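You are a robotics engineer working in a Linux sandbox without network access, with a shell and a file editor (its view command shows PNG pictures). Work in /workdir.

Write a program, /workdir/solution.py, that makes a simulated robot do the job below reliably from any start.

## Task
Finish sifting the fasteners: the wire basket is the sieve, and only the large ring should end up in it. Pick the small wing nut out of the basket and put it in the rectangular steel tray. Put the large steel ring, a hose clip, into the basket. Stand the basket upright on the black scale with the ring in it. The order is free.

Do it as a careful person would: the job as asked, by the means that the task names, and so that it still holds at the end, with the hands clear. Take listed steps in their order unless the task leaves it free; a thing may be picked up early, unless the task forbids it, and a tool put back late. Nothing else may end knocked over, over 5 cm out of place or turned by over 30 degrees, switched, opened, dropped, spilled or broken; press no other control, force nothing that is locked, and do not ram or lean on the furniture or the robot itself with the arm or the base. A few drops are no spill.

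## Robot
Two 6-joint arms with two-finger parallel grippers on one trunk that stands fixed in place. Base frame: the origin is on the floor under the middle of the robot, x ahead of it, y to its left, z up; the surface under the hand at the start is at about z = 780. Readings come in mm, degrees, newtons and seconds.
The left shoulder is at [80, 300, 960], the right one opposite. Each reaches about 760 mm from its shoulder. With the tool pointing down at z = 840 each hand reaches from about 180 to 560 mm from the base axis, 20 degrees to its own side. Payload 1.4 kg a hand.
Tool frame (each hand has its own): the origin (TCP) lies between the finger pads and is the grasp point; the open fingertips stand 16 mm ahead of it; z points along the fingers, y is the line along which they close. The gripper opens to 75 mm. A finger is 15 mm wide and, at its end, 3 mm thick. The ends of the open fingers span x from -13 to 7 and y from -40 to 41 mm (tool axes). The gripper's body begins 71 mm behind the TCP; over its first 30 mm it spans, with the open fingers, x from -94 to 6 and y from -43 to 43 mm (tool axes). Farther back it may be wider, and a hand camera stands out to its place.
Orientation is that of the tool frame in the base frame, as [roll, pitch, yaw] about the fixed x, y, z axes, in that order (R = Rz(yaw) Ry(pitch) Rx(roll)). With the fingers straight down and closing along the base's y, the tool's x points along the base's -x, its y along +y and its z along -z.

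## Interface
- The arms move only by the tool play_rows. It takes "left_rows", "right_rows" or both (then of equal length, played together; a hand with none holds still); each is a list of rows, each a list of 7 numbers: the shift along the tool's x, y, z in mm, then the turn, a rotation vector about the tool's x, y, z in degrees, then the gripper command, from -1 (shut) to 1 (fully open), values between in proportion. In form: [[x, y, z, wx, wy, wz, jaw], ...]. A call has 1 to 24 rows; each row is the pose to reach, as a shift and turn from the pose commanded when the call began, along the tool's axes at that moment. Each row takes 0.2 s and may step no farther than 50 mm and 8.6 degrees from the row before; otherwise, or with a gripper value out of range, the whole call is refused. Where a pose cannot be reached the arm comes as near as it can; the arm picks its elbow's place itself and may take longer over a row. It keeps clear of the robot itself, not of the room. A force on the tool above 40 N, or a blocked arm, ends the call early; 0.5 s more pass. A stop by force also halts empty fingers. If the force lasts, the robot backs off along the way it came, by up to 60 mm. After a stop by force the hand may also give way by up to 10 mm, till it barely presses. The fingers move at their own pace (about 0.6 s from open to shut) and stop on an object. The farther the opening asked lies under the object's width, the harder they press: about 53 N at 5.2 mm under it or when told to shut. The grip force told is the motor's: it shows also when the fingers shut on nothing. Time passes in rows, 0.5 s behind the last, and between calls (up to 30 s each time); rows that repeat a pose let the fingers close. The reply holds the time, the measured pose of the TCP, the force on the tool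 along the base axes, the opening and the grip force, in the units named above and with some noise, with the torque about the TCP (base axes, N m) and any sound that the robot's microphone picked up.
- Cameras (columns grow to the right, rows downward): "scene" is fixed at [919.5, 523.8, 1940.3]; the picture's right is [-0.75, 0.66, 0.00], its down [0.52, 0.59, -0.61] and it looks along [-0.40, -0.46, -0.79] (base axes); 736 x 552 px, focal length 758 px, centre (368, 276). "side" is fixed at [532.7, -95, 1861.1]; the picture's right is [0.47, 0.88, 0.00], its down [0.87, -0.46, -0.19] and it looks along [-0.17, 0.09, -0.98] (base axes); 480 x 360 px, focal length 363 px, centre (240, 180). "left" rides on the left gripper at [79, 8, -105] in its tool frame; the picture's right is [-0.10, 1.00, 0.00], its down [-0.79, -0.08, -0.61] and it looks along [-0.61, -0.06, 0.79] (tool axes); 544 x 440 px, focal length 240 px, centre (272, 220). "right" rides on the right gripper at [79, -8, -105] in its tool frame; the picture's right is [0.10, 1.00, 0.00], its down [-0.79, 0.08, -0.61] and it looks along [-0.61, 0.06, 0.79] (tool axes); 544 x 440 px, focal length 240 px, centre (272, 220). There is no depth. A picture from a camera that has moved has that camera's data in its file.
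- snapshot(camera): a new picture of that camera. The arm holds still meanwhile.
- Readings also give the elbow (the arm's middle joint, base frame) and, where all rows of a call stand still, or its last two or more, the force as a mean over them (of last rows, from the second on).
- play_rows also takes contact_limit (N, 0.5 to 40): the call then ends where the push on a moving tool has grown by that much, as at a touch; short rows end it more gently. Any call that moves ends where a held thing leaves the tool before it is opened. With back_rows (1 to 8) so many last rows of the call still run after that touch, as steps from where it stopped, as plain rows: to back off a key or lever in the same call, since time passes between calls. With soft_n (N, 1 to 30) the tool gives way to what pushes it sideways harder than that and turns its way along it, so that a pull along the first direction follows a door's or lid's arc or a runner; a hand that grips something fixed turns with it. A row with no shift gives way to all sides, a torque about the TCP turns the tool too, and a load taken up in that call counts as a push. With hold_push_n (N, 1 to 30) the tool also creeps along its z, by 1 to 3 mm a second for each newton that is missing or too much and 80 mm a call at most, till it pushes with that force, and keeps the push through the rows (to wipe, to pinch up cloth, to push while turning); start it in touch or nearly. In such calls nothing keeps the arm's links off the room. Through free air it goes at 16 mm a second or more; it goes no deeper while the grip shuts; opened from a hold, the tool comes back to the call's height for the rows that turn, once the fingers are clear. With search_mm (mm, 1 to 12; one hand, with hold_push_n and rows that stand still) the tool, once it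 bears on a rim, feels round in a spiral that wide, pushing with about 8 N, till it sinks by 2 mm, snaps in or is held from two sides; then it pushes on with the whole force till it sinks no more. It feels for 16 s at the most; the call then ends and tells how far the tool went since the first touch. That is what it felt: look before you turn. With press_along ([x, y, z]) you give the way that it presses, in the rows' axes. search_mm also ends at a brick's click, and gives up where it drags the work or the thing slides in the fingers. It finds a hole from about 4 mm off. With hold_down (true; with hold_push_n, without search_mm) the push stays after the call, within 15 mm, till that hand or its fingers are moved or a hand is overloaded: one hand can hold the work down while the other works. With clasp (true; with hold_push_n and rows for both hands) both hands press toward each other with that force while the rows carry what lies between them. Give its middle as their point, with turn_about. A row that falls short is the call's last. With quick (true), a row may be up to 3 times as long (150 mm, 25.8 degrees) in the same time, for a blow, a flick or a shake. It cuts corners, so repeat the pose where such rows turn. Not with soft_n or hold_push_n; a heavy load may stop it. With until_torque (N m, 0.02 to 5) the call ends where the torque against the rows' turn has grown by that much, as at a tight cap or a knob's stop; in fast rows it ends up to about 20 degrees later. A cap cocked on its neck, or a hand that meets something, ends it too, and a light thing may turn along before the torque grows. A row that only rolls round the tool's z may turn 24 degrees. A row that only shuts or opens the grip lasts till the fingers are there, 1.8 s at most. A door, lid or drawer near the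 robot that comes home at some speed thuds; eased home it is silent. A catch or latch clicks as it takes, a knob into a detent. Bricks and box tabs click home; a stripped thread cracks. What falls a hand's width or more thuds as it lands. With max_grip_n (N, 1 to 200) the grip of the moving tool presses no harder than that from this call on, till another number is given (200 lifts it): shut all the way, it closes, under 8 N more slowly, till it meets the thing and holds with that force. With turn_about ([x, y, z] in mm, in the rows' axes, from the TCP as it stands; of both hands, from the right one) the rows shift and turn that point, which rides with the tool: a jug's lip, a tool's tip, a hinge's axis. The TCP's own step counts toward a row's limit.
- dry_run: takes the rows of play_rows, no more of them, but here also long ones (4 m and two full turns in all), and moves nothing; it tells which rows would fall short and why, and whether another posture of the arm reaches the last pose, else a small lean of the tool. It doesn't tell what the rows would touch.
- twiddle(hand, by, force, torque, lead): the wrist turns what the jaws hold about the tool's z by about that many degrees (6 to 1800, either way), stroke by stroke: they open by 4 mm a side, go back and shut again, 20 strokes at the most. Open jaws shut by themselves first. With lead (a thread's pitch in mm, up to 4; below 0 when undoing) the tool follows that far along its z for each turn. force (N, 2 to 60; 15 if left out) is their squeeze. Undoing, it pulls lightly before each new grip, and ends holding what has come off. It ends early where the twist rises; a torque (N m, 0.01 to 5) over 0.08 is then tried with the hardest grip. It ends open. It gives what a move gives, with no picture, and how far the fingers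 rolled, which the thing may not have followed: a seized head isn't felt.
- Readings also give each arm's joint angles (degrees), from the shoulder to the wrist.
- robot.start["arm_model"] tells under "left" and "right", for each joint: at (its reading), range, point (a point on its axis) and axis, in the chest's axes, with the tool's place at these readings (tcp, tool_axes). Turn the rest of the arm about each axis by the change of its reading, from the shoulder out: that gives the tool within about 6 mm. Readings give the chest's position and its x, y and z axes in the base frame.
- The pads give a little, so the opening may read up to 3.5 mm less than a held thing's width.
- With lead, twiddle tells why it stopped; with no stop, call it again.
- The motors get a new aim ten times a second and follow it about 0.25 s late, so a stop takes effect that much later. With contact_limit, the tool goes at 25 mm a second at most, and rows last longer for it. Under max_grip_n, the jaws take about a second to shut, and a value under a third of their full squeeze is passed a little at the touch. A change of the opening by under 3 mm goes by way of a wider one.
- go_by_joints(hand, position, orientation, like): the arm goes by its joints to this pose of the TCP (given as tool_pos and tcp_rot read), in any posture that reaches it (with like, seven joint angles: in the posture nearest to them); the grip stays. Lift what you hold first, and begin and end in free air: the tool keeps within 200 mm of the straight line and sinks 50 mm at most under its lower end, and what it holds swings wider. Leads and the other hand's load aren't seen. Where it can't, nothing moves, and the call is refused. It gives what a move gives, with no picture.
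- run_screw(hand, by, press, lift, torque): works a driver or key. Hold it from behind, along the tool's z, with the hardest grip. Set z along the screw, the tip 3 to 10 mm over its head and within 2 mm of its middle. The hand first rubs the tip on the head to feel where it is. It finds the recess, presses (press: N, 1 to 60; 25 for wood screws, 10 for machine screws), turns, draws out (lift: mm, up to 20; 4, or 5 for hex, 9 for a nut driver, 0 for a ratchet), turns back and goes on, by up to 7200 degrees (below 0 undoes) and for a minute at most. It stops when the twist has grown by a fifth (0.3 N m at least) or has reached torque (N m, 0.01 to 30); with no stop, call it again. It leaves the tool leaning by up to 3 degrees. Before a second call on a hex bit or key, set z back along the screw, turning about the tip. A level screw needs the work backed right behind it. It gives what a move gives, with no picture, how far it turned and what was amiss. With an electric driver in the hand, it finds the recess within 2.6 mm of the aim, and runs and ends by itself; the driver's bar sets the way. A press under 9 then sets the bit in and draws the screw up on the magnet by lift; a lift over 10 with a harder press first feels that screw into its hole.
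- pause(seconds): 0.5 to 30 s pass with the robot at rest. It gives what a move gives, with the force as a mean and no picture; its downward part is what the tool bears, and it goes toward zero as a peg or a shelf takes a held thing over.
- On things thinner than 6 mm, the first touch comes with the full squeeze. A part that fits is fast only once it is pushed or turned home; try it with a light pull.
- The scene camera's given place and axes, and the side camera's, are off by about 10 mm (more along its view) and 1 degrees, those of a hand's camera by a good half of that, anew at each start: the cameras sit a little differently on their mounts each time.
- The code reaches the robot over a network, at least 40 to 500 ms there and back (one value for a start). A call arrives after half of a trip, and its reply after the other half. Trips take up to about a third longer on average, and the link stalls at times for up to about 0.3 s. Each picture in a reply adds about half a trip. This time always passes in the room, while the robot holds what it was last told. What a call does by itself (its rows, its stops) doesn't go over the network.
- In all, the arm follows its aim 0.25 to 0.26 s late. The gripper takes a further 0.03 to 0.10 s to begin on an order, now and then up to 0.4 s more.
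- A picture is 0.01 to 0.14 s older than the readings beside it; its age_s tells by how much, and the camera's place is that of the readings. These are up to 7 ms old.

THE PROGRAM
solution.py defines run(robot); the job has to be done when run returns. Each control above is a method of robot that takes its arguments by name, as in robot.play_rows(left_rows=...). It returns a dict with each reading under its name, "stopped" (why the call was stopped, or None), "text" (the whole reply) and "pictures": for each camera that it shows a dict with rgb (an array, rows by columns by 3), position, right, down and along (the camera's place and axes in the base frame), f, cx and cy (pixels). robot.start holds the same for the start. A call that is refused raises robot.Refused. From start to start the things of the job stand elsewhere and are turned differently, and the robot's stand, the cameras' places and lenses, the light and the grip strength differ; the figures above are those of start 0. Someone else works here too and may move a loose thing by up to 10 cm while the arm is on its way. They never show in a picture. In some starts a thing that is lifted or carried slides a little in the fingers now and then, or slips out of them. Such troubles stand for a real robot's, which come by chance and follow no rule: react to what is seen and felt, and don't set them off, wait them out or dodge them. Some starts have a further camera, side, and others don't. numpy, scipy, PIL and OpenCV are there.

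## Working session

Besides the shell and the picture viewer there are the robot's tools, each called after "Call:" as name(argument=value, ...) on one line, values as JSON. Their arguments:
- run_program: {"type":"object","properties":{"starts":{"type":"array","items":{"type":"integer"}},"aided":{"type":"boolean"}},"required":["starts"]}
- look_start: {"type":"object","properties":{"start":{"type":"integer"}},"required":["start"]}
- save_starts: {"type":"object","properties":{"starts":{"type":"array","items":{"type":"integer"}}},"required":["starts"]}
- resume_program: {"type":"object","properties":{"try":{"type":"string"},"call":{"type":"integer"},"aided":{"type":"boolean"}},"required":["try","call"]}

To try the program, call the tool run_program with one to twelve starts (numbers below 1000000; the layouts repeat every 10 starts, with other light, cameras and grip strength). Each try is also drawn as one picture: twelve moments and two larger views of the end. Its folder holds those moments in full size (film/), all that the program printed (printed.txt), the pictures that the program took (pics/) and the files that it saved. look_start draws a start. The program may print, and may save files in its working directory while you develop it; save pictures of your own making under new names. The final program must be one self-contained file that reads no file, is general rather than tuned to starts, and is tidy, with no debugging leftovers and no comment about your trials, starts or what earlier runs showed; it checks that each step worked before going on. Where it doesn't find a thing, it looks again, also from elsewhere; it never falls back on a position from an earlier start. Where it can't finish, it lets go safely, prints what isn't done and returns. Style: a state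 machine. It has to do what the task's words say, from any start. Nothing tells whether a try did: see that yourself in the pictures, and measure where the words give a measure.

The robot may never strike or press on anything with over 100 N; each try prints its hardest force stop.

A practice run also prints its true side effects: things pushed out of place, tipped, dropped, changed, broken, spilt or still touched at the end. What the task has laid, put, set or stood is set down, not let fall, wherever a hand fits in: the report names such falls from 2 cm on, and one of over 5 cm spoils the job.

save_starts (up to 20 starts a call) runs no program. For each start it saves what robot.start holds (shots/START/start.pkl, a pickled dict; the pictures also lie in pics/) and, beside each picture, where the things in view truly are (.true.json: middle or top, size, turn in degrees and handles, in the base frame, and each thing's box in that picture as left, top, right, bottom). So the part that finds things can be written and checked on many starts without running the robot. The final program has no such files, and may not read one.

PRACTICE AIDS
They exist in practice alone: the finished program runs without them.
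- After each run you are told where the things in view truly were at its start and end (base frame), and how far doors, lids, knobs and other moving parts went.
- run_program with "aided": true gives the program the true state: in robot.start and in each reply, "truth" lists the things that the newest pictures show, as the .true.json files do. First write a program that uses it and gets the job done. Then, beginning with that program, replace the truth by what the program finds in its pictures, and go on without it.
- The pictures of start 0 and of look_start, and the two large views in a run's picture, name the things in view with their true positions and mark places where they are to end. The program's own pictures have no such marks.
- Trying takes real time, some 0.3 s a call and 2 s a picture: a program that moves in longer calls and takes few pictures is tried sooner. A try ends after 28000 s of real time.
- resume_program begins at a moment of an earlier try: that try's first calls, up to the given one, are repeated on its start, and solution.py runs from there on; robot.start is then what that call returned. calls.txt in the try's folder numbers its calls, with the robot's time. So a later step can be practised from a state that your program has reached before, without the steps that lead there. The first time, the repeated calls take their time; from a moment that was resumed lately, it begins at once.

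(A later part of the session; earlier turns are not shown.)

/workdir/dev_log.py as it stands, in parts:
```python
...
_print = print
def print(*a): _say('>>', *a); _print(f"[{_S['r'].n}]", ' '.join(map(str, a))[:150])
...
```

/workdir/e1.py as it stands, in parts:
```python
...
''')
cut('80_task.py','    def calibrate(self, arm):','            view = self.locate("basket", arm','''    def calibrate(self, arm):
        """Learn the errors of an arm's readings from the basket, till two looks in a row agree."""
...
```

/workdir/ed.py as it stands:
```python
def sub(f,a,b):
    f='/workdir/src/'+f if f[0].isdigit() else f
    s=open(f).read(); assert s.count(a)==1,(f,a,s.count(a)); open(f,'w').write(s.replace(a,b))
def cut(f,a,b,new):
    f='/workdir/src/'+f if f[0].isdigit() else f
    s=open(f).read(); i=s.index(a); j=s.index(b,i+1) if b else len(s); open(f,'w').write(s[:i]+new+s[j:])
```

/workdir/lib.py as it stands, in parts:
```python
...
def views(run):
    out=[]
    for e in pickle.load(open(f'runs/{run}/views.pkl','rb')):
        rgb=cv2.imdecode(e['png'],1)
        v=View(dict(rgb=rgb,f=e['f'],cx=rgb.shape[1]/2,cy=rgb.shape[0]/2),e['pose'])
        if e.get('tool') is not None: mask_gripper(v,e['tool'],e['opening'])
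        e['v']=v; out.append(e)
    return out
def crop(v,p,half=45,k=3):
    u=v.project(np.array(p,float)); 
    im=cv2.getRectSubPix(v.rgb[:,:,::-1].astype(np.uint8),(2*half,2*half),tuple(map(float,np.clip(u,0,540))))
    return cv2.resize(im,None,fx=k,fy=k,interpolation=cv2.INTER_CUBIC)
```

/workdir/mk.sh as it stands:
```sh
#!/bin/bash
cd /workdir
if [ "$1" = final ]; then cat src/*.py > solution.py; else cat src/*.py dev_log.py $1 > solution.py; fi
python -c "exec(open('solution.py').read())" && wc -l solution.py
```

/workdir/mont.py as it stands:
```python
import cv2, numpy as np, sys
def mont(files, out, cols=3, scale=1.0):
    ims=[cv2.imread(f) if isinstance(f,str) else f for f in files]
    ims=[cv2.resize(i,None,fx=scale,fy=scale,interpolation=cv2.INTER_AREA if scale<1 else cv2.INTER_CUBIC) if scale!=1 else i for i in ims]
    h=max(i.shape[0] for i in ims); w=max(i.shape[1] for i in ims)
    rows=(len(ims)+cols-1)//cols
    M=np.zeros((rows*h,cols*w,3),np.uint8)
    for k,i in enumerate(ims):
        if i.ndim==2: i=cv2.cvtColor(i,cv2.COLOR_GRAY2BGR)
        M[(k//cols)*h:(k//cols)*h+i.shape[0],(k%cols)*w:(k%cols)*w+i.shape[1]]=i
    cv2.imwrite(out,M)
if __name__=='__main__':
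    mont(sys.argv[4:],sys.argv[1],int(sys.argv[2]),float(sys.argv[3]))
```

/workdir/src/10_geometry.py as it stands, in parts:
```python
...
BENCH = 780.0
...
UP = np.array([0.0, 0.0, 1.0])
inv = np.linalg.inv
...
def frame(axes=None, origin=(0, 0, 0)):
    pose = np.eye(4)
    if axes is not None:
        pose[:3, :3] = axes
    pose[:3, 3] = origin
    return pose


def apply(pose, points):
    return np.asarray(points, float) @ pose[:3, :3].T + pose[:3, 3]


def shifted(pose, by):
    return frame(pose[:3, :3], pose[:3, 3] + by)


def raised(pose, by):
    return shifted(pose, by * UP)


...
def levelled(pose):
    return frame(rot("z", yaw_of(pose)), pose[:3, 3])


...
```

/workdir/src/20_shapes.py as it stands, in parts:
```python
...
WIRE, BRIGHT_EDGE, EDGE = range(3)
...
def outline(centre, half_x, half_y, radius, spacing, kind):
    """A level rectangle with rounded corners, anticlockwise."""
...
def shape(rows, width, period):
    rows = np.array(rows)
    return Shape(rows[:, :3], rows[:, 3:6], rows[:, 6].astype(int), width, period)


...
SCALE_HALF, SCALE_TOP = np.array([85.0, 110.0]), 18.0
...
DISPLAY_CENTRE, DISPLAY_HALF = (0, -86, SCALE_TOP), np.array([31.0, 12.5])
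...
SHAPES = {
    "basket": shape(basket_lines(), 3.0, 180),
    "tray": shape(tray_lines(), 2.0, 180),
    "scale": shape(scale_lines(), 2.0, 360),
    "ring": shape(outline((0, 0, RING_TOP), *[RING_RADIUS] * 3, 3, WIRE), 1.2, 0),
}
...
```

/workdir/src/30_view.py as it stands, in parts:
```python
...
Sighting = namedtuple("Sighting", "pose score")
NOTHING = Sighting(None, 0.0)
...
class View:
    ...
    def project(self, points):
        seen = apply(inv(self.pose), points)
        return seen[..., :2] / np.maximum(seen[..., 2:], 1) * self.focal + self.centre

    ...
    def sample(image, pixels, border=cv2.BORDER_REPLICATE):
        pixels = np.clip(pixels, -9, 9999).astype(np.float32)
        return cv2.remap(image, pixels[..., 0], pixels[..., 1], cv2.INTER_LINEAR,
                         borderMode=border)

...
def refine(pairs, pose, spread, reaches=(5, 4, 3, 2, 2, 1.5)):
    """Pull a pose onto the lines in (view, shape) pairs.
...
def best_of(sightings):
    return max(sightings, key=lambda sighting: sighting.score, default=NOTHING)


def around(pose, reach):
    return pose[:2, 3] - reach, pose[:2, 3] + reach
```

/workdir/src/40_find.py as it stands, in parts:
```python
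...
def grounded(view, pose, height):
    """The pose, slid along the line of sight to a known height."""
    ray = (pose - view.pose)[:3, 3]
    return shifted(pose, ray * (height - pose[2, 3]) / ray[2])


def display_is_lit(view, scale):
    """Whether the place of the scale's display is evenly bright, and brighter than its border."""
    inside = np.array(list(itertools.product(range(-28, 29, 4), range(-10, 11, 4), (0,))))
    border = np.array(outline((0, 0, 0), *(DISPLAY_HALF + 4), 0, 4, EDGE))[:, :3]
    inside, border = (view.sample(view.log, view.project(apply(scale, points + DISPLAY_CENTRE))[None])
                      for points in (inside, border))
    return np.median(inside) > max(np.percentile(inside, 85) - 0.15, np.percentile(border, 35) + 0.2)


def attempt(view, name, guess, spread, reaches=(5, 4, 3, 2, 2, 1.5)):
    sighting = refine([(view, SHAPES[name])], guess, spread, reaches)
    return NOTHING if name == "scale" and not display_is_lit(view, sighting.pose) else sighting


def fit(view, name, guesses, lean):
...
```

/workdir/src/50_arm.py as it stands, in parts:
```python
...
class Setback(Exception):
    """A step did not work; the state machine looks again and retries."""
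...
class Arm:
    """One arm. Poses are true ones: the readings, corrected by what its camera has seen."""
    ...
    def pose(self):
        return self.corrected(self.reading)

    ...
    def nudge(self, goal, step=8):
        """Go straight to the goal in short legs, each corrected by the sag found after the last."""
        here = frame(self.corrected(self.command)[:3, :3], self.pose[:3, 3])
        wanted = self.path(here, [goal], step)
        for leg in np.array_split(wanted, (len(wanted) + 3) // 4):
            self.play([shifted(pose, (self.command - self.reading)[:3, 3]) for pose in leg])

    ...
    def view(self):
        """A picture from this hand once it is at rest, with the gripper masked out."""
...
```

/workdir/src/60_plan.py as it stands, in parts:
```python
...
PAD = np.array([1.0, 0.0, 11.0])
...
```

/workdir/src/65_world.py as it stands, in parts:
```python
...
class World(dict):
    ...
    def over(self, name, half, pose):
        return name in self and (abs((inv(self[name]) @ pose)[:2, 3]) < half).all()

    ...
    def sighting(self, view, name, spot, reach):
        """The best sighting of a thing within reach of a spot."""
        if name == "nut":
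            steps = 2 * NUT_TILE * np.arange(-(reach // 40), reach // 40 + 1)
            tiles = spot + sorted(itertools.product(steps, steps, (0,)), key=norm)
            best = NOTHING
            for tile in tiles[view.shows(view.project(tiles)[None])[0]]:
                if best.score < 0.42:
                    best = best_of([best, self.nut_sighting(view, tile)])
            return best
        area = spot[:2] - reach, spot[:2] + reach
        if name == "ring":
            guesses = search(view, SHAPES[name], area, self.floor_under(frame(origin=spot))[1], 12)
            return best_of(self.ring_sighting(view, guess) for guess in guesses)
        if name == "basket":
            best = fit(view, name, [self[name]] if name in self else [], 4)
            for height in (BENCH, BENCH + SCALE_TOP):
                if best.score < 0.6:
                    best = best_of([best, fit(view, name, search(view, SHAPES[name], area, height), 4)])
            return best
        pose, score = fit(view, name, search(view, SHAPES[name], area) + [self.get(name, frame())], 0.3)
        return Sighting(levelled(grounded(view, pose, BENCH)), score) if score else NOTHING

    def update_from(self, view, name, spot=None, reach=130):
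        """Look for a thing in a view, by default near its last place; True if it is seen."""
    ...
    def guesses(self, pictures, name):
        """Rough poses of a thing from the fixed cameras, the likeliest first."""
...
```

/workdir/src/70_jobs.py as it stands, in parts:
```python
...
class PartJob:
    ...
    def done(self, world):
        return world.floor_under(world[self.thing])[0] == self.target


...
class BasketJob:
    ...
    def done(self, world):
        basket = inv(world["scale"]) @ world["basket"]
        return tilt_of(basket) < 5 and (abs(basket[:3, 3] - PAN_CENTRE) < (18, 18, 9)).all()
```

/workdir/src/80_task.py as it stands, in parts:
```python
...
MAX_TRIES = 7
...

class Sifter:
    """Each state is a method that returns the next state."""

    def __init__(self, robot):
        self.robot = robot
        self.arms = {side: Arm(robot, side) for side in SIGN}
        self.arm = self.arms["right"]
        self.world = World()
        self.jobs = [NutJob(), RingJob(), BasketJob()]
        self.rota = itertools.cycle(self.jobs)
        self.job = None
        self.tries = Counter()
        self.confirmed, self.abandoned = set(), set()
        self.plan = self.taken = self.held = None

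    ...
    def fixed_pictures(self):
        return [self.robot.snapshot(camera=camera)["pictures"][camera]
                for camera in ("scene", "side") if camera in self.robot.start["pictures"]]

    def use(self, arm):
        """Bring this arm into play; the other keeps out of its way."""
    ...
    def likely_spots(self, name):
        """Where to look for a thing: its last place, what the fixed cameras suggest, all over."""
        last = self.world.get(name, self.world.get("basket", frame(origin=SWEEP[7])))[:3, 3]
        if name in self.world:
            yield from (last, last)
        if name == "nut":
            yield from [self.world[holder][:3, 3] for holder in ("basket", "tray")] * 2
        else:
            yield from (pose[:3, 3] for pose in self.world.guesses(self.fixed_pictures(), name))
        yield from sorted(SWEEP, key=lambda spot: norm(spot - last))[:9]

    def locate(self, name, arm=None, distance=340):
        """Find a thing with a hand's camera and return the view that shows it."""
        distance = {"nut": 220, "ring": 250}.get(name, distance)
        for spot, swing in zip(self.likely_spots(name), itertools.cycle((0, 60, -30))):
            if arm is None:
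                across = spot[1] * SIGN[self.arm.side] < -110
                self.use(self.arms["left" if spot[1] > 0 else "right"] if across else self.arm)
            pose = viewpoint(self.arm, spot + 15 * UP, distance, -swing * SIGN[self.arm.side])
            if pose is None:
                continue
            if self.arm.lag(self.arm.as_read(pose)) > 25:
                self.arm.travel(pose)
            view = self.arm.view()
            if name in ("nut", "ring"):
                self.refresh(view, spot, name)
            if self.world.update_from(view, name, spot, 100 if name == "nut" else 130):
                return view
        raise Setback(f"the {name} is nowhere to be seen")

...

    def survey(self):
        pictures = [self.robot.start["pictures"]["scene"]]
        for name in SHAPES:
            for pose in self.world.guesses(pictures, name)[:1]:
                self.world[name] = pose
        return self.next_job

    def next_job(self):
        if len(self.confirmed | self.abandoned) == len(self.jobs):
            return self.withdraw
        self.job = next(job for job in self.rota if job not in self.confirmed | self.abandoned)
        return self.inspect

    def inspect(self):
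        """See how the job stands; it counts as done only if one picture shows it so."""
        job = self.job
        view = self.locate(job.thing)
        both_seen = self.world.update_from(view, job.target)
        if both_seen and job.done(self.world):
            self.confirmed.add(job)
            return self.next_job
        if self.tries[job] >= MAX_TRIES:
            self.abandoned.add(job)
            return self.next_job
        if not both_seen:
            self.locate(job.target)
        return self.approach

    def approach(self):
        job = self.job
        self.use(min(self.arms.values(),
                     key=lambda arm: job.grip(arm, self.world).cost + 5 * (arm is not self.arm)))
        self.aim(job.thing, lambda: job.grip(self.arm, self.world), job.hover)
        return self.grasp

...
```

View /workdir/view/a.png

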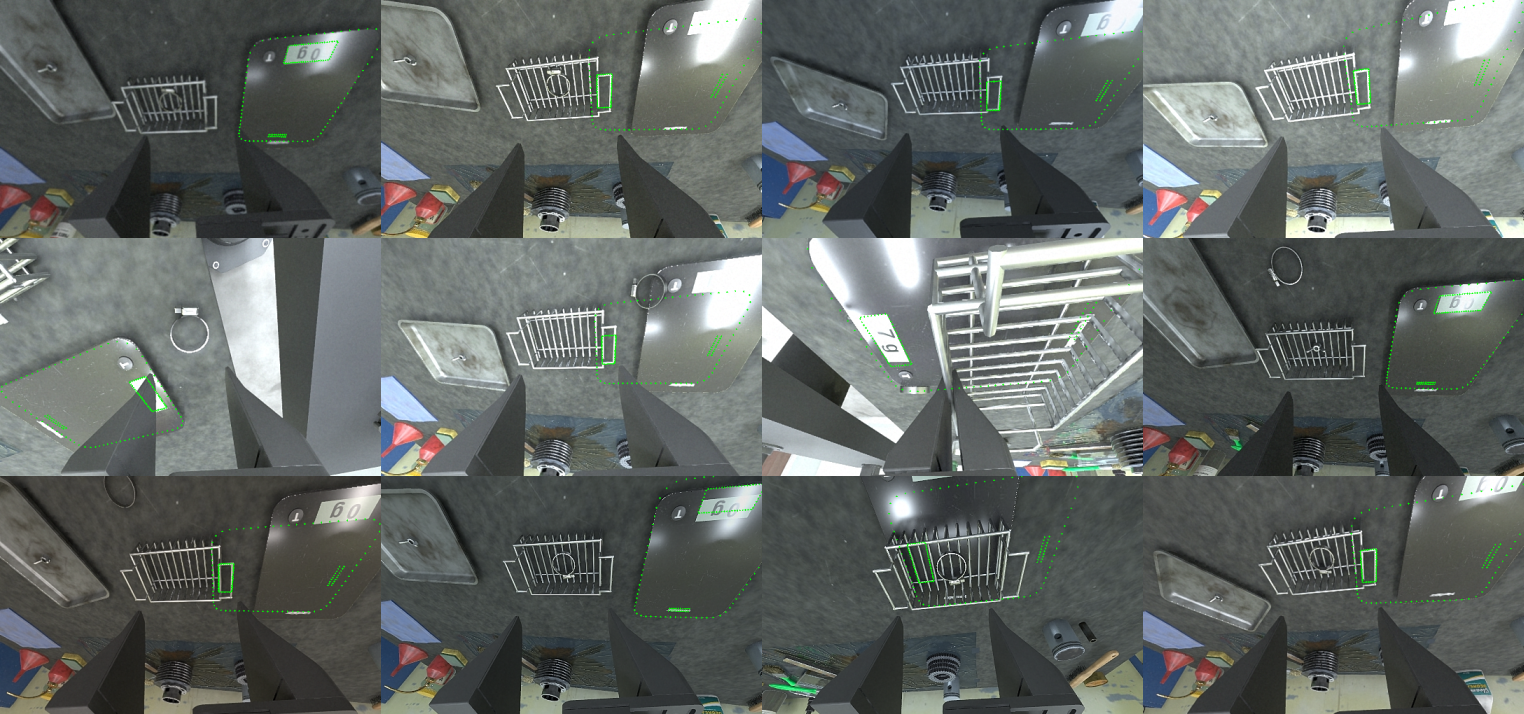

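```bash
cd /workdir && cat > e2.py <<'E'
from ed import *
cut('40_find.py','def display_is_lit','def attempt','''def display_is_lit(view, scale):
    """Whether the place of the scale's display is evenly bright and stands out along its edge."""
    def level(points):
        return view.sample(view.log, view.project(apply(scale, points + DISPLAY_CENTRE))[None])

    face = level(np.array(list(itertools.product(range(-28, 29, 4), range(-10, 11, 4), (0,)))))
    edge = shape(outline((0, 0, 0), *DISPLAY_HALF, 0, 3, EDGE), 0, 0)
    inward = 2.75 * np.cross(UP, edge.tangents)
    inside, outside = level(edge.points + inward), level(edge.points - inward)
    return (np.median(face) > max(np.percentile(face, 85) - 0.2, np.percentile(outside, 35) + 0.2)
            and np.median(inside - outside) > 0.2)


''')
cut('30_view.py','def around(',None,'')
sub('65_world.py','''        return Sighting(levelled(grounded(view, pose, BENCH)), score) if score else NOTHING
''','''        if not score or (name == "tray" and self.over("scale", SCALE_HALF, pose)):
            return NOTHING
        return Sighting(levelled(grounded(view, pose, BENCH)), score)
''')
sub('80_task.py','''        self.arm = self.arms["right"]
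''','''        self.arm = self.arms["left"]
''')
sub('80_task.py','''        self.job = None
''','''        self.job = next(self.rota)
        self.to_survey = ["scale", "tray", "ring"]
''')
cut('80_task.py','    def survey(self):','    def next_job','''    def survey(self):
        self.use(self.arm)
        while self.to_survey:
            self.locate(self.to_survey.pop(0))
        return self.inspect

''')
cut('80_task.py','    def inspect(self):','    def approach','''    def inspect(self):
        """See where the job's thing and its target are, if possible in one picture."""
        job = self.job
        if not self.world.update_from(self.locate(job.thing), job.target):
            self.world.update_from(self.locate(job.target), job.thing)
        if job.done(self.world):
            self.confirmed.add(job)
        elif self.tries[job] >= MAX_TRIES:
            self.abandoned.add(job)
        else:
            return self.approach
        return self.next_job

''')
sub('80_task.py','''            return self.next_job
        return self.inspect

    def withdraw''','''            return self.next_job
        return self.survey

    def withdraw''')
sub('80_task.py','''            yield from [self.world[holder][:3, 3] for holder in ("basket", "tray")] * 2
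        else:
            yield from (pose[:3, 3] for pose in self.world.guesses(self.fixed_pictures(), name))
''','''            hints = [self.world[holder] for holder in ("basket", "tray") if holder in self.world]
        else:
            hints = self.world.guesses(self.fixed_pictures(), name)
        yield from (pose[:3, 3] for pose in hints[:1] + hints + hints[:2])
''')
sub('80_task.py','''        for spot, swing in zip(self.likely_spots(name), itertools.cycle((0, 60, -30))):
''','''        for spot, (swing, offset) in zip(self.likely_spots(name), itertools.cycle(VANTAGES)):
''')
sub('80_task.py','spot + 15 * UP, distance','spot + offset, distance')
sub('80_task.py','''

class Sifter:''','''VANTAGES = ((0, (0, 0, 15)), (60, (-45, 30, 15)), (-30, (30, -45, 15)))


class Sifter:''')
sub('80_task.py','''        raise Setback(f"the {name} is nowhere''','''        self.tries[self.job] += 2
        raise Setback(f"the {name} is nowhere''')
E
python e2.py && ./mk.sh && cat t17.py && python t17.py
```

```text
1331 solution.py
from lib import *
for s in range(40):
    d,tr=start(s); W=World(); out=[]
    for n in SHAPES:
        g=W.guesses([d['pictures']['scene']],n)
        if g: W[n]=g[0]
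        k=[i for i,p in enumerate(g) if gap(p,tr[n])<55]
        if k!=[0]: out.append((n,k))
    if out: print(s,out)
10 [('ring', [1])]
11 [('scale', [])]
17 [('tray', [])]
24 [('tray', [])]
```

```bash
cd /workdir && python - <<'E'
from ed import *
sub('80_task.py','hints[:1] + hints + hints[:2]','hints * 2')
sub('80_task.py','(-30, (30, -45, 15)))','(-30, (30, -45, 15)), (20, (45, 45, 15)))')
E
./mk.sh; cat > rep.py <<'E'
import sys,glob,re
for d in sorted(glob.glob(f'runs/{sys.argv[1]}_start*'),key=lambda d:int(d.split('start')[1])):
    L=open(d+'/log.txt').read().splitlines()
    print(d[5:],L[-1].split(']')[0]+']',' | '.join(re.sub(r'\s+',' ',l)[:110] for l in L if ('>>' in l and '>> done' not in l) or 'STOP' in l or 'text' in l))
E
```

```text
1331 solution.py
```

Call:
run_program(starts=[11,12,14,15,18,19,20,21], aided=true)

```text
start 11: the program ran to its end; ended at 268 s after 176 calls; force stops 0; side effects: none; picture: runs/012_start11/film.png
truly, at the start (base frame, mm): wing nut middle [450.0, 0.0, 798.0], turned -90.0 degrees; drain tray middle [372.0, -209.0, 791.0], turned -174.0 degrees; hose clip middle [326.0, -25.0, 786.0], turned 17.0 degrees; wire basket middle [450.0, 0.0, 811.0], turned -90.0 degrees; parts scale pan top [488.0, 220.0, 798.0], turned -90.0 degrees; parts scale middle [470.0, 220.0, 789.0], turned -90.0 degrees; parts scale tare button middle [384.0, 165.0, 799.0], slid to -0.0 (shut 0.0, open 2.0); rusty flat bar middle [818.0, -240.0, 785.0], turned -152.0 degrees; rag middle [658.0, -652.0, 783.0], its own corners [[547.0, -552.0, 783.0], [556.0, -756.0, 783.0], [761.0, -748.0, 783.0], [753.0, -544.0, 784.0]], 100% lying open
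truly, at the end (base frame, mm): wing nut middle [374.0, -214.0, 794.0], turned -88.0 degrees; drain tray middle [372.0, -209.0, 791.0], turned -174.0 degrees; hose clip middle [485.0, 224.0, 812.0], turned -89.0 degrees; wire basket middle [487.0, 225.0, 829.0], turned -89.0 degrees; parts scale pan top [488.0, 220.0, 798.0], turned -90.0 degrees; parts scale tare button middle [384.0, 165.0, 799.0], slid to -0.0 (shut 0.0, open 2.0); parts scale middle [470.0, 220.0, 789.0], turned -90.0 degrees; vice jaw middle [270.0, -740.0, 850.0], slid to 0.0 (shut 0.0, open 80.0); vice screw bar middle [195.0, -740.0, 826.0], turned to 0.0 degrees (shut 0.0, open 200.0)
truly, parts that move: parts scale tare button slides from 0 (shut) to 2 (open) mm: -0 at the start, -0 to -0 on the way, -0 at the end; vice jaw slides from 0 (shut) to 80 (open) mm: 0 at the start, 0 to 0 on the way, 0 at the end; vice screw bar turns from 0 (shut) to 200 (open) degrees: 0 at the start, 0 to 0 on the way, 0 at the end
[83] lift: the right arm stopped: stopped in row 3 (right hand): the held thing left the tool; the commanded pose is now the measured one
[176] done: the wing nut in the tray
[176] done: the ring in the basket
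[176] done: the basket upright on the scale
calls 176 views 37 t 268 cpu 32

start 12: the program ran to its end; ended at 210 s after 146 calls; force stops 0; side effects: none; picture: runs/012_start12/film.png
truly, at the start (base frame, mm): wing nut middle [400.0, 0.0, 798.0], turned -90.0 degrees; drain tray middle [333.0, -258.0, 791.0], turned -103.0 degrees; hose clip middle [255.0, -47.0, 786.0], turned -2.0 degrees; wire basket middle [400.0, 0.0, 811.0], turned -90.0 degrees; parts scale pan top [438.0, 220.0, 798.0], turned -90.0 degrees; parts scale tare button middle [334.0, 165.0, 799.0], slid to -0.0 (shut 0.0, open 2.0); parts scale middle [420.0, 220.0, 789.0], turned -90.0 degrees; rusty flat bar middle [768.0, -240.0, 785.0], turned -152.0 degrees; rag middle [608.0, -652.0, 783.0], its own corners [[497.0, -552.0, 783.0], [506.0, -756.0, 783.0], [711.0, -748.0, 783.0], [703.0, -544.0, 784.0]], 100% lying open
truly, at the end (base frame, mm): wing nut middle [333.0, -263.0, 794.0], turned -91.0 degrees; drain tray middle [333.0, -258.0, 791.0], turned -103.0 degrees; hose clip middle [435.0, 221.0, 812.0], turned -86.0 degrees; wire basket middle [438.0, 221.0, 829.0], turned -90.0 degrees; parts scale pan top [438.0, 220.0, 798.0], turned -90.0 degrees; parts scale tare button middle [334.0, 165.0, 799.0], slid to -0.0 (shut 0.0, open 2.0); parts scale middle [420.0, 220.0, 789.0], turned -90.0 degrees; vice jaw middle [220.0, -740.0, 850.0], slid to 0.0 (shut 0.0, open 80.0); vice screw bar middle [145.0, -740.0, 826.0], turned to 0.0 degrees (shut 0.0, open 200.0); sooty piston middle [645.0, 450.0, 819.0], turned -50.0 degrees
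truly, parts that move: parts scale tare button slides from 0 (shut) to 2 (open) mm: -0 at the start, -0 to -0 on the way, -0 at the end; vice jaw slides from 0 (shut) to 80 (open) mm: 0 at the start, 0 to 0 on the way, 0 at the end; vice screw bar turns from 0 (shut) to 200 (open) degrees: 0 at the start, 0 to 0 on the way, 0 at the end
[146] done: the wing nut in the tray
[146] done: the ring in the basket
[146] done: the basket upright on the scale
calls 146 views 34 t 210 cpu 29

start 14: the program ran to its end; ended at 181 s after 143 calls; force stops 0; side effects: none; picture: runs/012_start14/film.png
truly, at the start (base frame, mm): wing nut middle [450.0, -50.0, 798.0], turned -90.0 degrees; drain tray middle [493.0, -321.0, 791.0], turned 62.0 degrees; hose clip middle [294.0, 144.0, 786.0], turned -154.0 degrees; wire basket middle [450.0, -50.0, 811.0], turned -90.0 degrees; parts scale pan top [488.0, 170.0, 798.0], turned -90.0 degrees; parts scale tare button middle [384.0, 115.0, 799.0], slid to -0.0 (shut 0.0, open 2.0); parts scale middle [470.0, 170.0, 789.0], turned -90.0 degrees
truly, at the end (base frame, mm): wing nut middle [493.0, -325.0, 794.0], turned -106.0 degrees; drain tray middle [493.0, -321.0, 791.0], turned 62.0 degrees; hose clip middle [488.0, 170.0, 812.0], turned -100.0 degrees; wire basket middle [491.0, 170.0, 829.0], turned -89.0 degrees; parts scale pan top [488.0, 170.0, 798.0], turned -90.0 degrees; parts scale tare button middle [384.0, 115.0, 799.0], slid to -0.0 (shut 0.0, open 2.0); parts scale middle [470.0, 170.0, 789.0], turned -90.0 degrees; vice jaw middle [269.0, -790.0, 850.0], slid to 0.0 (shut 0.0, open 80.0); vice screw bar middle [195.0, -790.0, 826.0], turned to 0.0 degrees (shut 0.0, open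 200.0)
truly, parts that move: parts scale tare button slides from 0 (shut) to 2 (open) mm: -0 at the start, -0 to -0 on the way, -0 at the end; vice jaw slides from 0 (shut) to 80 (open) mm: 0 at the start, 0 to 0 on the way, 0 at the end; vice screw bar turns from 0 (shut) to 200 (open) degrees: 0 at the start, 0 to 0 on the way, 0 at the end
[143] done: the wing nut in the tray
[143] done: the ring in the basket
[143] done: the basket upright on the scale
calls 143 views 34 t 181 cpu 22

start 15: the program ran to its end; ended at 220 s after 147 calls; force stops 0; side effects: none; picture: runs/012_start15/film.png
truly, at the start (base frame, mm): wing nut middle [400.0, 0.0, 798.0], turned -90.0 degrees; drain tray middle [438.0, -259.0, 791.0], turned -97.0 degrees; hose clip middle [252.0, 161.0, 786.0], turned -22.0 degrees; wire basket middle [400.0, 0.0, 811.0], turned -90.0 degrees; parts scale pan top [438.0, 220.0, 798.0], turned -90.0 degrees; parts scale tare button middle [334.0, 165.0, 799.0], slid to -0.0 (shut 0.0, open 2.0); parts scale middle [420.0, 220.0, 789.0], turned -90.0 degrees; rusty flat bar middle [768.0, -240.0, 785.0], turned -152.0 degrees; pale bristled brush middle [793.0, -274.0, 841.0], turned 54.0 degrees; dark bristled brush middle [815.0, -401.0, 786.0], turned 163.0 degrees; rag middle [608.0, -652.0, 783.0], its own corners [[497.0, -552.0, 783.0], [506.0, -756.0, 783.0], [711.0, -748.0, 783.0], [703.0, -544.0, 784.0]], 100% lying open
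truly, at the end (base frame, mm): wing nut middle [438.0, -262.0, 794.0], turned -110.0 degrees; drain tray middle [438.0, -259.0, 791.0], turned -97.0 degrees; hose clip middle [444.0, 218.0, 812.0], turned 62.0 degrees; wire basket middle [439.0, 220.0, 829.0], turned -90.0 degrees; parts scale pan top [438.0, 220.0, 798.0], turned -90.0 degrees; parts scale tare button middle [334.0, 165.0, 799.0], slid to -0.0 (shut 0.0, open 2.0); parts scale middle [420.0, 220.0, 789.0], turned -90.0 degrees; vice jaw middle [220.0, -740.0, 850.0], slid to 0.0 (shut 0.0, open 80.0); vice screw bar middle [145.0, -740.0, 826.0], turned to 0.0 degrees (shut 0.0, open 200.0); sooty piston middle [645.0, 450.0, 819.0], turned -50.0 degrees
truly, parts that move: parts scale tare button slides from 0 (shut) to 2 (open) mm: -0 at the start, -0 to -0 on the way, -0 at the end; vice jaw slides from 0 (shut) to 80 (open) mm: 0 at the start, 0 to 0 on the way, 0 at the end; vice screw bar turns from 0 (shut) to 200 (open) degrees: 0 at the start, 0 to 0 on the way, 0 at the end
[147] done: the wing nut in the tray
[147] done: the ring in the basket
[147] done: the basket upright on the scale
calls 147 views 35 t 220 cpu 27

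start 18: the program ran to its end; ended at 192 s after 143 calls; force stops 0; side effects: none; picture: runs/012_start18/film.png
truly, at the start (base frame, mm): wing nut middle [500.0, -50.0, 798.0], turned -90.0 degrees; drain tray middle [442.0, -304.0, 791.0], turned -1.0 degrees; hose clip middle [391.0, -117.0, 786.0], turned 132.0 degrees; wire basket middle [500.0, -50.0, 811.0], turned -90.0 degrees; parts scale pan top [538.0, 170.0, 798.0], turned -90.0 degrees; parts scale tare button middle [434.0, 115.0, 799.0], slid to -0.0 (shut 0.0, open 2.0); parts scale middle [520.0, 170.0, 789.0], turned -90.0 degrees
truly, at the end (base frame, mm): wing nut middle [442.0, -309.0, 794.0], turned -90.0 degrees; drain tray middle [442.0, -304.0, 791.0], turned -1.0 degrees; hose clip middle [544.0, 173.0, 812.0], turned 99.0 degrees; wire basket middle [539.0, 171.0, 829.0], turned -89.0 degrees; parts scale pan top [538.0, 170.0, 798.0], turned -90.0 degrees; parts scale tare button middle [434.0, 115.0, 799.0], slid to -0.0 (shut 0.0, open 2.0); parts scale middle [520.0, 170.0, 789.0], turned -90.0 degrees
truly, parts that move: parts scale tare button slides from 0 (shut) to 2 (open) mm: -0 at the start, -0 to -0 on the way, -0 at the end
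[143] done: the wing nut in the tray
[143] done: the ring in the basket
[143] done: the basket upright on the scale
calls 143 views 33 t 192 cpu 30

start 19: the program ran to its end; ended at 244 s after 151 calls; force stops 0; side effects: none; picture: runs/012_start19/film.png
truly, at the start (base frame, mm): wing nut middle [500.0, -50.0, 798.0], turned -90.0 degrees; drain tray middle [454.0, -299.0, 791.0], turned 89.0 degrees; hose clip middle [381.0, -92.0, 786.0], turned -75.0 degrees; wire basket middle [500.0, -50.0, 811.0], turned -90.0 degrees; parts scale pan top [538.0, 170.0, 798.0], turned -90.0 degrees; parts scale tare button middle [434.0, 115.0, 799.0], slid to -0.0 (shut 0.0, open 2.0); parts scale middle [520.0, 170.0, 789.0], turned -90.0 degrees
truly, at the end (base frame, mm): wing nut middle [453.0, -305.0, 794.0], turned -89.0 degrees; drain tray middle [454.0, -299.0, 791.0], turned 89.0 degrees; hose clip middle [544.0, 166.0, 812.0], turned -85.0 degrees; wire basket middle [544.0, 167.0, 829.0], turned -89.0 degrees; parts scale pan top [538.0, 170.0, 798.0], turned -90.0 degrees; parts scale tare button middle [434.0, 115.0, 799.0], slid to -0.0 (shut 0.0, open 2.0); parts scale middle [520.0, 170.0, 789.0], turned -90.0 degrees; vice screw bar middle [245.0, -790.0, 826.0], turned to 0.0 degrees (shut 0.0, open 200.0)
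truly, parts that move: parts scale tare button slides from 0 (shut) to 2 (open) mm: -0 at the start, -0 to -0 on the way, -0 at the end; vice screw bar turns from 0 (shut) to 200 (open) degrees: 0 at the start, 0 to 0 on the way, 0 at the end; vice jaw slides from 0 (shut) to 80 (open) mm: 0 at the start, 0 to 0 on the way, 0 at the end
[151] done: the wing nut in the tray
[151] done: the ring in the basket
[151] done: the basket upright on the scale
calls 151 views 34 t 243 cpu 33

start 20: the program ran to its end; ended at 261 s after 174 calls; force stops 0; side effects: none; picture: runs/012_start20/film.png
truly, at the start (base frame, mm): wing nut middle [450.0, -50.0, 798.0], turned -90.0 degrees; drain tray middle [501.0, -278.0, 791.0], turned 10.0 degrees; hose clip middle [322.0, -34.0, 786.0], turned -12.0 degrees; wire basket middle [450.0, -50.0, 811.0], turned -90.0 degrees; parts scale pan top [488.0, 170.0, 798.0], turned -90.0 degrees; parts scale tare button middle [384.0, 115.0, 799.0], slid to -0.0 (shut 0.0, open 2.0); parts scale middle [470.0, 170.0, 789.0], turned -90.0 degrees
truly, at the end (base frame, mm): wing nut middle [501.0, -283.0, 794.0], turned -89.0 degrees; drain tray middle [501.0, -278.0, 791.0], turned 10.0 degrees; hose clip middle [484.0, 168.0, 812.0], turned -92.0 degrees; wire basket middle [490.0, 169.0, 829.0], turned -90.0 degrees; parts scale pan top [488.0, 170.0, 798.0], turned -90.0 degrees; parts scale tare button middle [384.0, 115.0, 799.0], slid to -0.0 (shut 0.0, open 2.0); parts scale middle [470.0, 170.0, 789.0], turned -90.0 degrees; vice jaw middle [269.0, -790.0, 850.0], slid to 0.0 (shut 0.0, open 80.0); vice screw bar middle [195.0, -790.0, 826.0], turned to 0.0 degrees (shut 0.0, open 200.0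)
truly, parts that move: parts scale tare button slides from 0 (shut) to 2 (open) mm: -0 at the start, -0 to -0 on the way, -0 at the end; vice jaw slides from 0 (shut) to 80 (open) mm: 0 at the start, 0 to 0 on the way, 0 at the end; vice screw bar turns from 0 (shut) to 200 (open) degrees: 0 at the start, 0 to 0 on the way, 0 at the end
[37] grasp: the fingers met something on their way down
[174] done: the wing nut in the tray
[174] done: the ring in the basket
[174] done: the basket upright on the scale
calls 174 views 39 t 261 cpu 55

start 21: the program ran to its end; ended at 284 s after 180 calls; force stops 0; side effects: none; picture: runs/012_start21/film.png
truly, at the start (base frame, mm): wing nut middle [450.0, 0.0, 798.0], turned -90.0 degrees; drain tray middle [372.0, -209.0, 791.0], turned -174.0 degrees; hose clip middle [326.0, -25.0, 786.0], turned 17.0 degrees; wire basket middle [450.0, 0.0, 811.0], turned -90.0 degrees; parts scale pan top [488.0, 220.0, 798.0], turned -90.0 degrees; parts scale tare button middle [384.0, 165.0, 799.0], slid to -0.0 (shut 0.0, open 2.0); parts scale middle [470.0, 220.0, 789.0], turned -90.0 degrees
truly, at the end (base frame, mm): wing nut middle [373.0, -213.0, 794.0], turned -88.0 degrees; drain tray middle [372.0, -209.0, 791.0], turned -175.0 degrees; hose clip middle [486.0, 223.0, 812.0], turned -90.0 degrees; wire basket middle [489.0, 224.0, 829.0], turned -90.0 degrees; parts scale pan top [488.0, 220.0, 798.0], turned -90.0 degrees; parts scale tare button middle [384.0, 165.0, 799.0], slid to -0.0 (shut 0.0, open 2.0); parts scale middle [470.0, 220.0, 789.0], turned -90.0 degrees; vice jaw middle [270.0, -740.0, 850.0], slid to 0.0 (shut 0.0, open 80.0); vice screw bar middle [195.0,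 -740.0, 826.0], turned to 0.0 degrees (shut 0.0, open 200.0)
truly, parts that move: parts scale tare button slides from 0 (shut) to 2 (open) mm: -0 at the start, -0 to -0 on the way, -0 at the end; vice jaw slides from 0 (shut) to 80 (open) mm: 0 at the start, 0 to 0 on the way, 0 at the end; vice screw bar turns from 0 (shut) to 200 (open) degrees: 0 at the start, 0 to 0 on the way, 0 at the end
[86] carry: the right arm stopped: stopped in row 1 (right hand): the held thing left the tool; the commanded pose is now the measured one
[180] done: the wing nut in the tray
[180] done: the ring in the basket
[180] done: the basket upright on the scale
calls 180 views 38 t 284 cpu 29
```

```bash
cd /workdir && grep -n -B12 -A6 '>> grasp' runs/012_start20/log.txt | cut -c1-190; echo; grep -B8 -A10 'STOP' runs/012_start11/log.txt | cut -c1-170; echo; grep -B8 -A10 'STOP' runs/012_start21/log.txt | cut -c1-170; cat runs/012_*/log.txt | grep -o 'drift.*' | python -c "
import sys,numpy as np
L=[list(map(float,l.split()[1:])) for l in sys.stdin]
print(len(L),np.percentile([l[0] for l in L],[10,50,75,90,97,100]),[l for l in L if l[0]>2.5])"
```

```text
33-[28 36s] == approach:nut
34-[30 54s] view#9 right [512.   71.1 884.3] open 34.3 drift  0.9
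35-[30 54s]    see basket 0.12 [470.2  76.6 802. ] yaw 90 tilt 2.4 err [ 20.2 126.6] tyaw -90.0
36-[30 54s]    see scale 0.75 [470.9 185.6 780. ] yaw -92 tilt 0.0 err [ 0.9 15.6] tyaw -90.0
37-[30 54s]    see nut 0.25 [495.5  84.8 797.6] yaw -94 tilt 88.9 err [ 45.5 134.8] tyaw -90.0
38-[30 54s] == grasp:nut cost 47
39-[34 61s] lower left -3.0 xy [-0.1 -0.1] ang 0.3 lean 30 yaw 29 97.0/0.9 77.6/1.2 69.6/1.5 59.8/1.6
40-[35 61s] view#10 right [510.9  75.4 839.1] open 34.3 drift  1.3
41-[35 61s]    see basket 0.21 [504.4   8.  779.3] yaw 176 tilt 1.6 err [54.4 58. ] tyaw -90.0
42-[35 61s]    see scale nothing
43-[35 61s]    see nut 0.23 [551.1  90.2 792.3] yaw -29 tilt 62.6 err [101.1 140.2] tyaw -90.0
44-[37 66s] lower left 19.8 xy [1.7 0.2] ang 1.1 lean 30 yaw 29 46.1/1.6 38.6/6.5
45:[37 66s] >> grasp: the fingers met something on their way down
46-[37 66s] == recover:nut
47-[39 68s] glide err [ 3.   2.2 11.4] 43.2/-2.6 116.4/-1.2
48-[39 68s] == survey:nut
49-[39 68s] == inspect:nut
50-[41 72s] view#11 right [504.2  31.  908.9] open 74.9 drift  1.1
51-[41 72s]    see basket 0.85 [447.4 -46.2 780.9] yaw 88 tilt 0.5 err [-2.6  3.8] tyaw -90.0

[72 117s] lower left 5.0 xy [0.  0.1] ang 0.5 lean 10 yaw 105 83.9/1.4 67.0/1.4
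[73 117s] view#18 right [320.  -21.4 847. ] open 63.9 drift  0.7
[73 117s]    see basket 0.81 [446.4  -3.6 781.8] yaw 88 tilt 0.4 err [-3.6 -3.6] tyaw -90.0
[73 117s]    see ring 0.85 [320.5 -20.8 780. ] yaw -70 tilt 0.0 err [-5.5  4.2] tyaw 17.0
[79 125s] lower left 0.9 xy [0.4 0.7] ang 0.5 lean 10 yaw 105 48.4/1.4 30.8/1.8 22.3/1.5 19.1/2.6 19.1/4.3 18.9/6.7
[80 126s] jaw 0 -> 40.6
[80 126s] == lift:ring
[83 130s]    truth ring [321.0, -13.0, 786.0] 4.0 0
[83 132s] STOP stopped in row 3 (right hand): the held thing left the tool; the commanded pose is now the measured one
[83 132s] >> lift: the right arm stopped: stopped in row 3 (right hand): the held thing left the tool; the commanded pose is now the measured one
[83 132s] == recover:ring
[84 134s] jaw 58 -> 58.5
[86 136s] glide err [ 0.7 -0.5 -0.2] 74.4/-1.4 104.8/-1.4
[86 136s] == survey:ring
[86 136s] == inspect:ring
[89 141s] view#19 right [342.  -41.2 930.1] open 75.0 drift  0.8
[89 141s]    see basket 0.81 [452.1  -1.9 778.7] yaw 88 tilt 0.2 err [ 2.1 -1.9] tyaw -90.0
[89 141s]    see ring 0.86 [321.   -6.9 780. ] yaw -80 tilt 0.0 err [-0.   6.1] tyaw 4.0
[89 141s]    see basket 0.81 [452.1  -1.9 778.7] yaw 88 tilt 0.2 err [ 2.1 -1.9] tyaw -90.0

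[77 125s]    see basket 0.77 [445.7  -3.9 780.8] yaw 88 tilt 0.2 err [-4.3 -3.9] tyaw -90.0
[77 125s]    see ring 0.81 [319.8 -20.5 780. ] yaw -70 tilt 0.0 err [-6.2  4.5] tyaw 17.0
[81 131s] lower left 0.8 xy [-0.2  0.2] ang 0.6 lean 10 yaw 110 49.4/1.8 32.2/1.5 22.3/1.2 18.8/3.7
[82 133s] jaw 0 -> 40.8
[82 133s] == lift:ring
[84 136s] glide err [ 0.  -0.8 -3.1] 20.1/-1.6 37.4/-2.5
[84 136s] == carry:ring
[86 138s]    truth ring [315.0, 5.0, 786.0] 23.0 0
[86 138s] STOP stopped in row 1 (right hand): the held thing left the tool; the commanded pose is now the measured one
[86 138s] >> carry: the right arm stopped: stopped in row 1 (right hand): the held thing left the tool; the commanded pose is now the measured one
[86 138s] == recover:ring
[87 140s] jaw 58 -> 57.6
[89 143s] glide err [0.3 0.3 0.4] 97.3/-1.3 105.4/-1.5
[89 143s] == survey:ring
[89 143s] == inspect:ring
[92 148s] view#20 right [352.8 -40.9 918.2] open 74.6 drift  0.6
[92 148s]    see basket 0.74 [451.   -3.6 778. ] yaw 87 tilt 0.8 err [ 1.  -3.6] tyaw -90.0
[92 148s]    see ring 0.85 [314.1   9.6 780. ] yaw -60 tilt 0.0 err [-0.9  4.6] tyaw 23.0
[92 148s]    see basket 0.74 [451.1  -3.6 777.9] yaw 87 tilt 0.7 err [ 1.1 -3.6] tyaw -90.0
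284 [0.7  1.1  1.5  1.77 2.   9.4 ] [[9.4, 0.7], [3.0, 0.0], [3.3, 0.5], [2.8, 0.0], [2.9, 0.1]]
```

```bash
cd /workdir && sed -n 22,33p runs/012_start20/log.txt | cut -c1-150; cat > t25.py <<'E'
from lib import *
ims=[]
for run in sorted(glob.glob('runs/01[12]_start*')):
    run=run[5:]; V=views(run); o=[]
    for i,e in enumerate(V[:40]):
        if e['tag'] in('carry:ring','set_down:ring') and 35<e['opening']<50:
            v=e['v']; T=e['tool']
            g=[frame(origin=(*apply(T,PAD+(dx,0,0))[:2],apply(T,(7,0,16))[2]-1)) for dx in(-6,-3,0,3,6)]
            p,s=best_of(refine([(v,SHAPES['ring'])],q,(4,4,2,2,2,1),(3,2,2,1.5)) for q in g)
            o.append(f"{(inv(T)@raised(p,5))[:3,3].round(1)} {s:.2f} o{e['opening']}")
            if len(o)==1: 
                im=crop(v,apply(T,PAD),60,2); cv2.putText(im,run[2:],(2,12),0,.4,(0,255,255)); ims.append(im)
    print(run,*o)
mont(ims[-12:],'view/a.png',6)
E
python t25.py
```

```text
[24 29s] view#6 right [333.5 -47.6 940. ] open 74.9 drift  1.3
[24 29s]    see basket 0.84 [447.9 -48.3 779.2] yaw 88 tilt 0.3 err [-2.1  1.7] tyaw -90.0
[24 29s]    see ring 0.82 [320.8 -24.4 780. ] yaw -95 tilt 0.0 err [-1.2  9.6] tyaw -12.0
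[24 29s] == inspect:nut
[26 31s] view#7 right [451.  -68.6 913.3] open 74.9 drift  0.9
[26 31s]    see basket 0.86 [451.4 -47.6 780.1] yaw 88 tilt 0.2 err [1.4 2.4] tyaw -90.0
[26 31s]    see nut 0.44 [451.6 -47.4 792.4] yaw 99 tilt 0.0 err [1.6 2.6] tyaw -90.0
[26 31s]    see tray 0.39 [ 497.9 -273.3  780. ] yaw 8 tilt 0.0 err [-3.1  4.7] tyaw 10.0
[28 36s] view#8 right [ 420.7 -280.3 1009.7] open 74.9 drift  1.2
[28 36s]    see tray 0.64 [ 501.1 -281.   780. ] yaw 7 tilt 0.0 err [ 0.1 -3. ] tyaw 10.0
[28 36s]    see nut 0.32 [515.2  77.6 798.1] yaw -151 tilt 122.3 err [ 65.2 127.6] tyaw -90.0
[28 36s] == approach:nut
011_start10 [ 3.1  0.5 11.8] 0.42 o40.2 [ 3.4  0.  11.4] 0.38 o40.2 [ 2.7  0.1 12.7] 0.27 o40.2
011_start11
011_start13 [ 4.2 -0.1 12.7] 0.53 o40.2 [ 2.5  0.4 14.4] 0.54 o40.2 [ 4.2 -0.2 12.7] 0.44 o40.2
011_start16 [ 0.1  0.1 11.5] 0.41 o40.6 [ 0.5 -0.3 11.3] 0.43 o40.6 [ 0.1 -0.1 11.8] 0.42 o40.6
011_start17 [ 3.8  1.4 13.2] 0.20 o40.6 [ 1.7 -1.6 13.7] 0.28 o40.6 [ 2.9 -0.9 13.1] 0.23 o40.6
011_start5 [-4.6 -0.4 15.1] 0.30 o40.1 [ 4.9 -0.6 12.5] 0.41 o40.1 [ 4.   0.8 15.1] 0.34 o40.1
011_start6 [ 3.2 -0.2 11.4] 0.42 o40.0 [ 2.8 -0.3 11.8] 0.51 o40.0 [ 2.1 -0.2 12.5] 0.45 o40.0
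011_start7 [-5.5  0.1 15.1] 0.10 o39.8 [-0.2 -1.8 11.8] 0.20 o39.8 [ 4.7 -0.4 12.7] 0.18 o39.4
011_start8 [ 1.5 -0.4 11.7] 0.47 o39.5 [ 1.6 -0.4 11.6] 0.53 o39.5 [ 1.4 -0.3 11.9] 0.61 o39.5
011_start9 [ 2.9  0.1 14.3] 0.60 o40.0 [ 3.3  0.2 13.8] 0.61 o40.0 [ 1.6 -0.5 15.2] 0.57 o40.0
012_start11 [ 1.2 -0.  14.3] 0.52 o40.6 [ 1.4 -0.  14.1] 0.51 o40.6 [ 1.7  0.1 13.8] 0.50 o40.6
012_start12 [ 0.5  0.8 12.3] 0.56 o41.0 [-1.4  1.2 14.3] 0.45 o41.0 [ 1.4  0.5 11.4] 0.48 o41.0
012_start14 [ 0.7  0.1 15.3] 0.51 o40.6 [ 0.9  0.1 15. ] 0.48 o40.6 [-0.5  0.6 16.3] 0.44 o40.6
012_start15 [8.1 0.3 9.2] 0.30 o39.2 [ 4.8 -0.9 12.6] 0.17 o39.2 [ 8.6  0.7 11.7] 0.20 o39.2
012_start18 [ 2.6 -0.2 13.9] 0.45 o40.3 [ 2.7 -0.2 13.8] 0.48 o40.3 [ 4.4  0.2 11.9] 0.61 o40.3
012_start19 [ 2.5  0.3 13.8] 0.57 o39.8 [ 2.6 -1.  12.4] 0.51 o39.8 [ 1.   0.4 15. ] 0.50 o39.8
012_start20 [5.1 0.5 9.9] 0.53 o40.9 [5.2 0.5 9.7] 0.54 o40.9 [5.  0.9 9.9] 0.43 o40.9
012_start21 [ 1.9  0.6 12.9] 0.54 o40.8 [ 1.8 -0.1 13.2] 0.52 o40.8 [ 2.5  0.3 12.3] 0.49 o40.8
```

View /workdir/view/a.png

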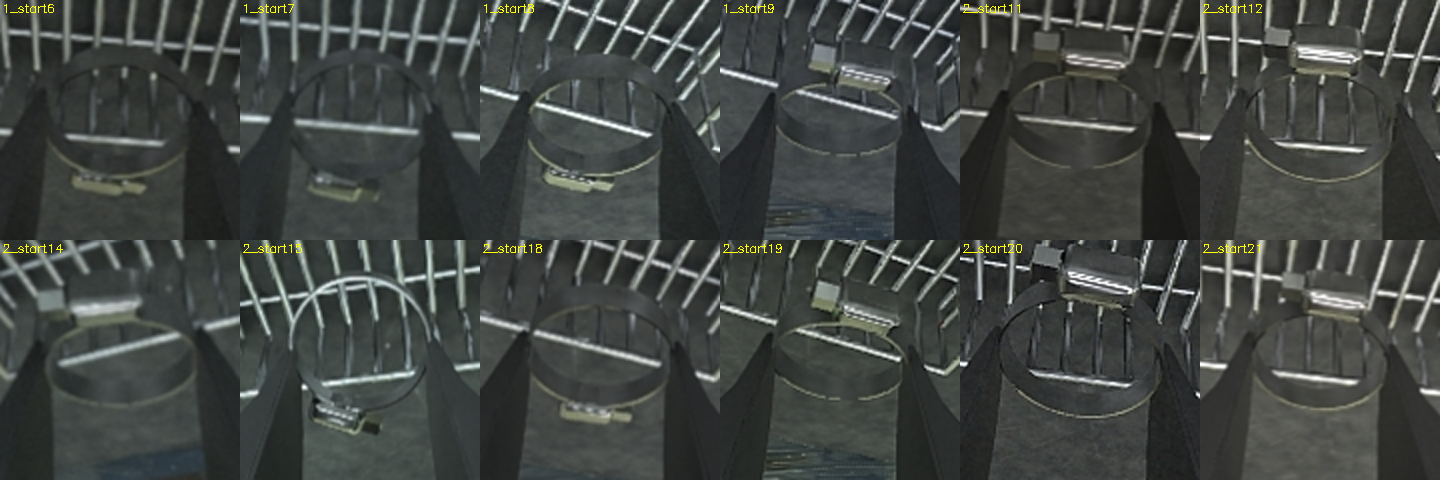

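```bash
cd /workdir && cat > probe4.py <<'E'


def run(robot):
    arm = Arm(robot, "right"); arm.jaw = 0; arm.calibrated = True
    def say(tag):
        r = robot.snapshot(camera="right"); t = [t for t in r['truth'] if t['name'] == 'hose clip']
        _print(tag, round(r.get('time_s', 0)), arm.opening, (apply(inv(arm.reading), t[0]['centre']).round(1), t[0]['yaw'], t[0].get('tilt'), t[0]['foot_top_z']) if t else None)
        if tag == 'a': _print(t)
    say('a')
    base = arm.pose
    try:
        for k in range(10):
            arm.nudge(shifted(base, (0, 0, 25 + 12 * (k % 2))), 4); say(k)
    except Setback as e: _print(e); say('e')
E
./mk.sh probe4.py
```

```text
1345 solution.py
```

Call:
resume_program(try="012_start21", call=82, aided=true)

```text
start 21: the program ran to its end; ended at 155 s after 22 calls; force stops 0; side effects: hose clip is still touched; picture: runs/013_start21/film.png
truly, at the start (base frame, mm): wing nut middle [450.0, 0.0, 798.0], turned -90.0 degrees; drain tray middle [372.0, -209.0, 791.0], turned -174.0 degrees; hose clip middle [326.0, -25.0, 786.0], turned 17.0 degrees; wire basket middle [450.0, 0.0, 811.0], turned -90.0 degrees; parts scale pan top [488.0, 220.0, 798.0], turned -90.0 degrees; parts scale tare button middle [384.0, 165.0, 799.0], slid to -0.0 (shut 0.0, open 2.0); parts scale middle [470.0, 220.0, 789.0], turned -90.0 degrees
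truly, at the end (base frame, mm): wing nut middle [373.0, -213.0, 794.0], turned -88.0 degrees; drain tray middle [372.0, -209.0, 791.0], turned -175.0 degrees; hose clip middle [320.0, -29.0, 816.0], turned 18.0 degrees; wire basket middle [450.0, 0.0, 811.0], turned -90.0 degrees; parts scale pan top [488.0, 220.0, 798.0], turned -90.0 degrees; parts scale tare button middle [384.0, 165.0, 799.0], slid to -0.0 (shut 0.0, open 2.0); parts scale middle [470.0, 220.0, 789.0], turned -90.0 degrees
truly, parts that move: parts scale tare button slides from 0 (shut) to 2 (open) mm: -0 at the start, -0 to -0 on the way, -0 at the end; vice jaw slides from 0 (shut) to 80 (open) mm: 0 at the start, 0 to 0 on the way, 0 at the end; vice screw bar turns from 0 (shut) to 200 (open) degrees: 0 at the start, 0 to 0 on the way, 0 at the end
a 0 40.8 (array([ 8.3, -5.1,  8.7]), 18.0, 3, [780.0, 795.0])
[{'name': 'hose clip', 'centre': [325.0, -26.0, 787.0], 'size': [42.0, 49.0, 12.0], 'yaw': 18.0, 'tilt': 3, 'foot_top_z': [780.0, 795.0]}]
0 0 40.8 (array([ 8.4, -4.7,  9.1]), 18.0, 4, [803.0, 819.0])
1 0 40.8 (array([ 8.3, -4. ,  9.9]), 18.0, 4, [815.0, 831.0])
2 0 40.8 (array([ 7.7, -4.8,  8.8]), 18.0, 3, [815.0, 830.0])
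3 0 40.8 (array([ 8. , -3.9,  9.7]), 18.0, 4, [807.0, 823.0])
4 0 40.8 (array([ 8.5, -4.4,  9.1]), 18.0, 4, [807.0, 823.0])
5 0 40.8 (array([ 8.3, -4.9,  9.5]), 18.0, 4, [815.0, 830.0])
6 0 40.8 (array([ 6.7, -4.5,  9.4]), 18.0, 3, [811.0, 826.0])
7 0 40.8 (array([ 8. , -4.1,  9.6]), 18.0, 3, [809.0, 824.0])
8 0 40.8 (array([ 7.7, -4.3,  8.8]), 18.0, 3, [807.0, 822.0])
9 0 40.8 (array([ 7.7, -4.5,  9.4]), 18.0, 4, [808.0, 824.0])
```

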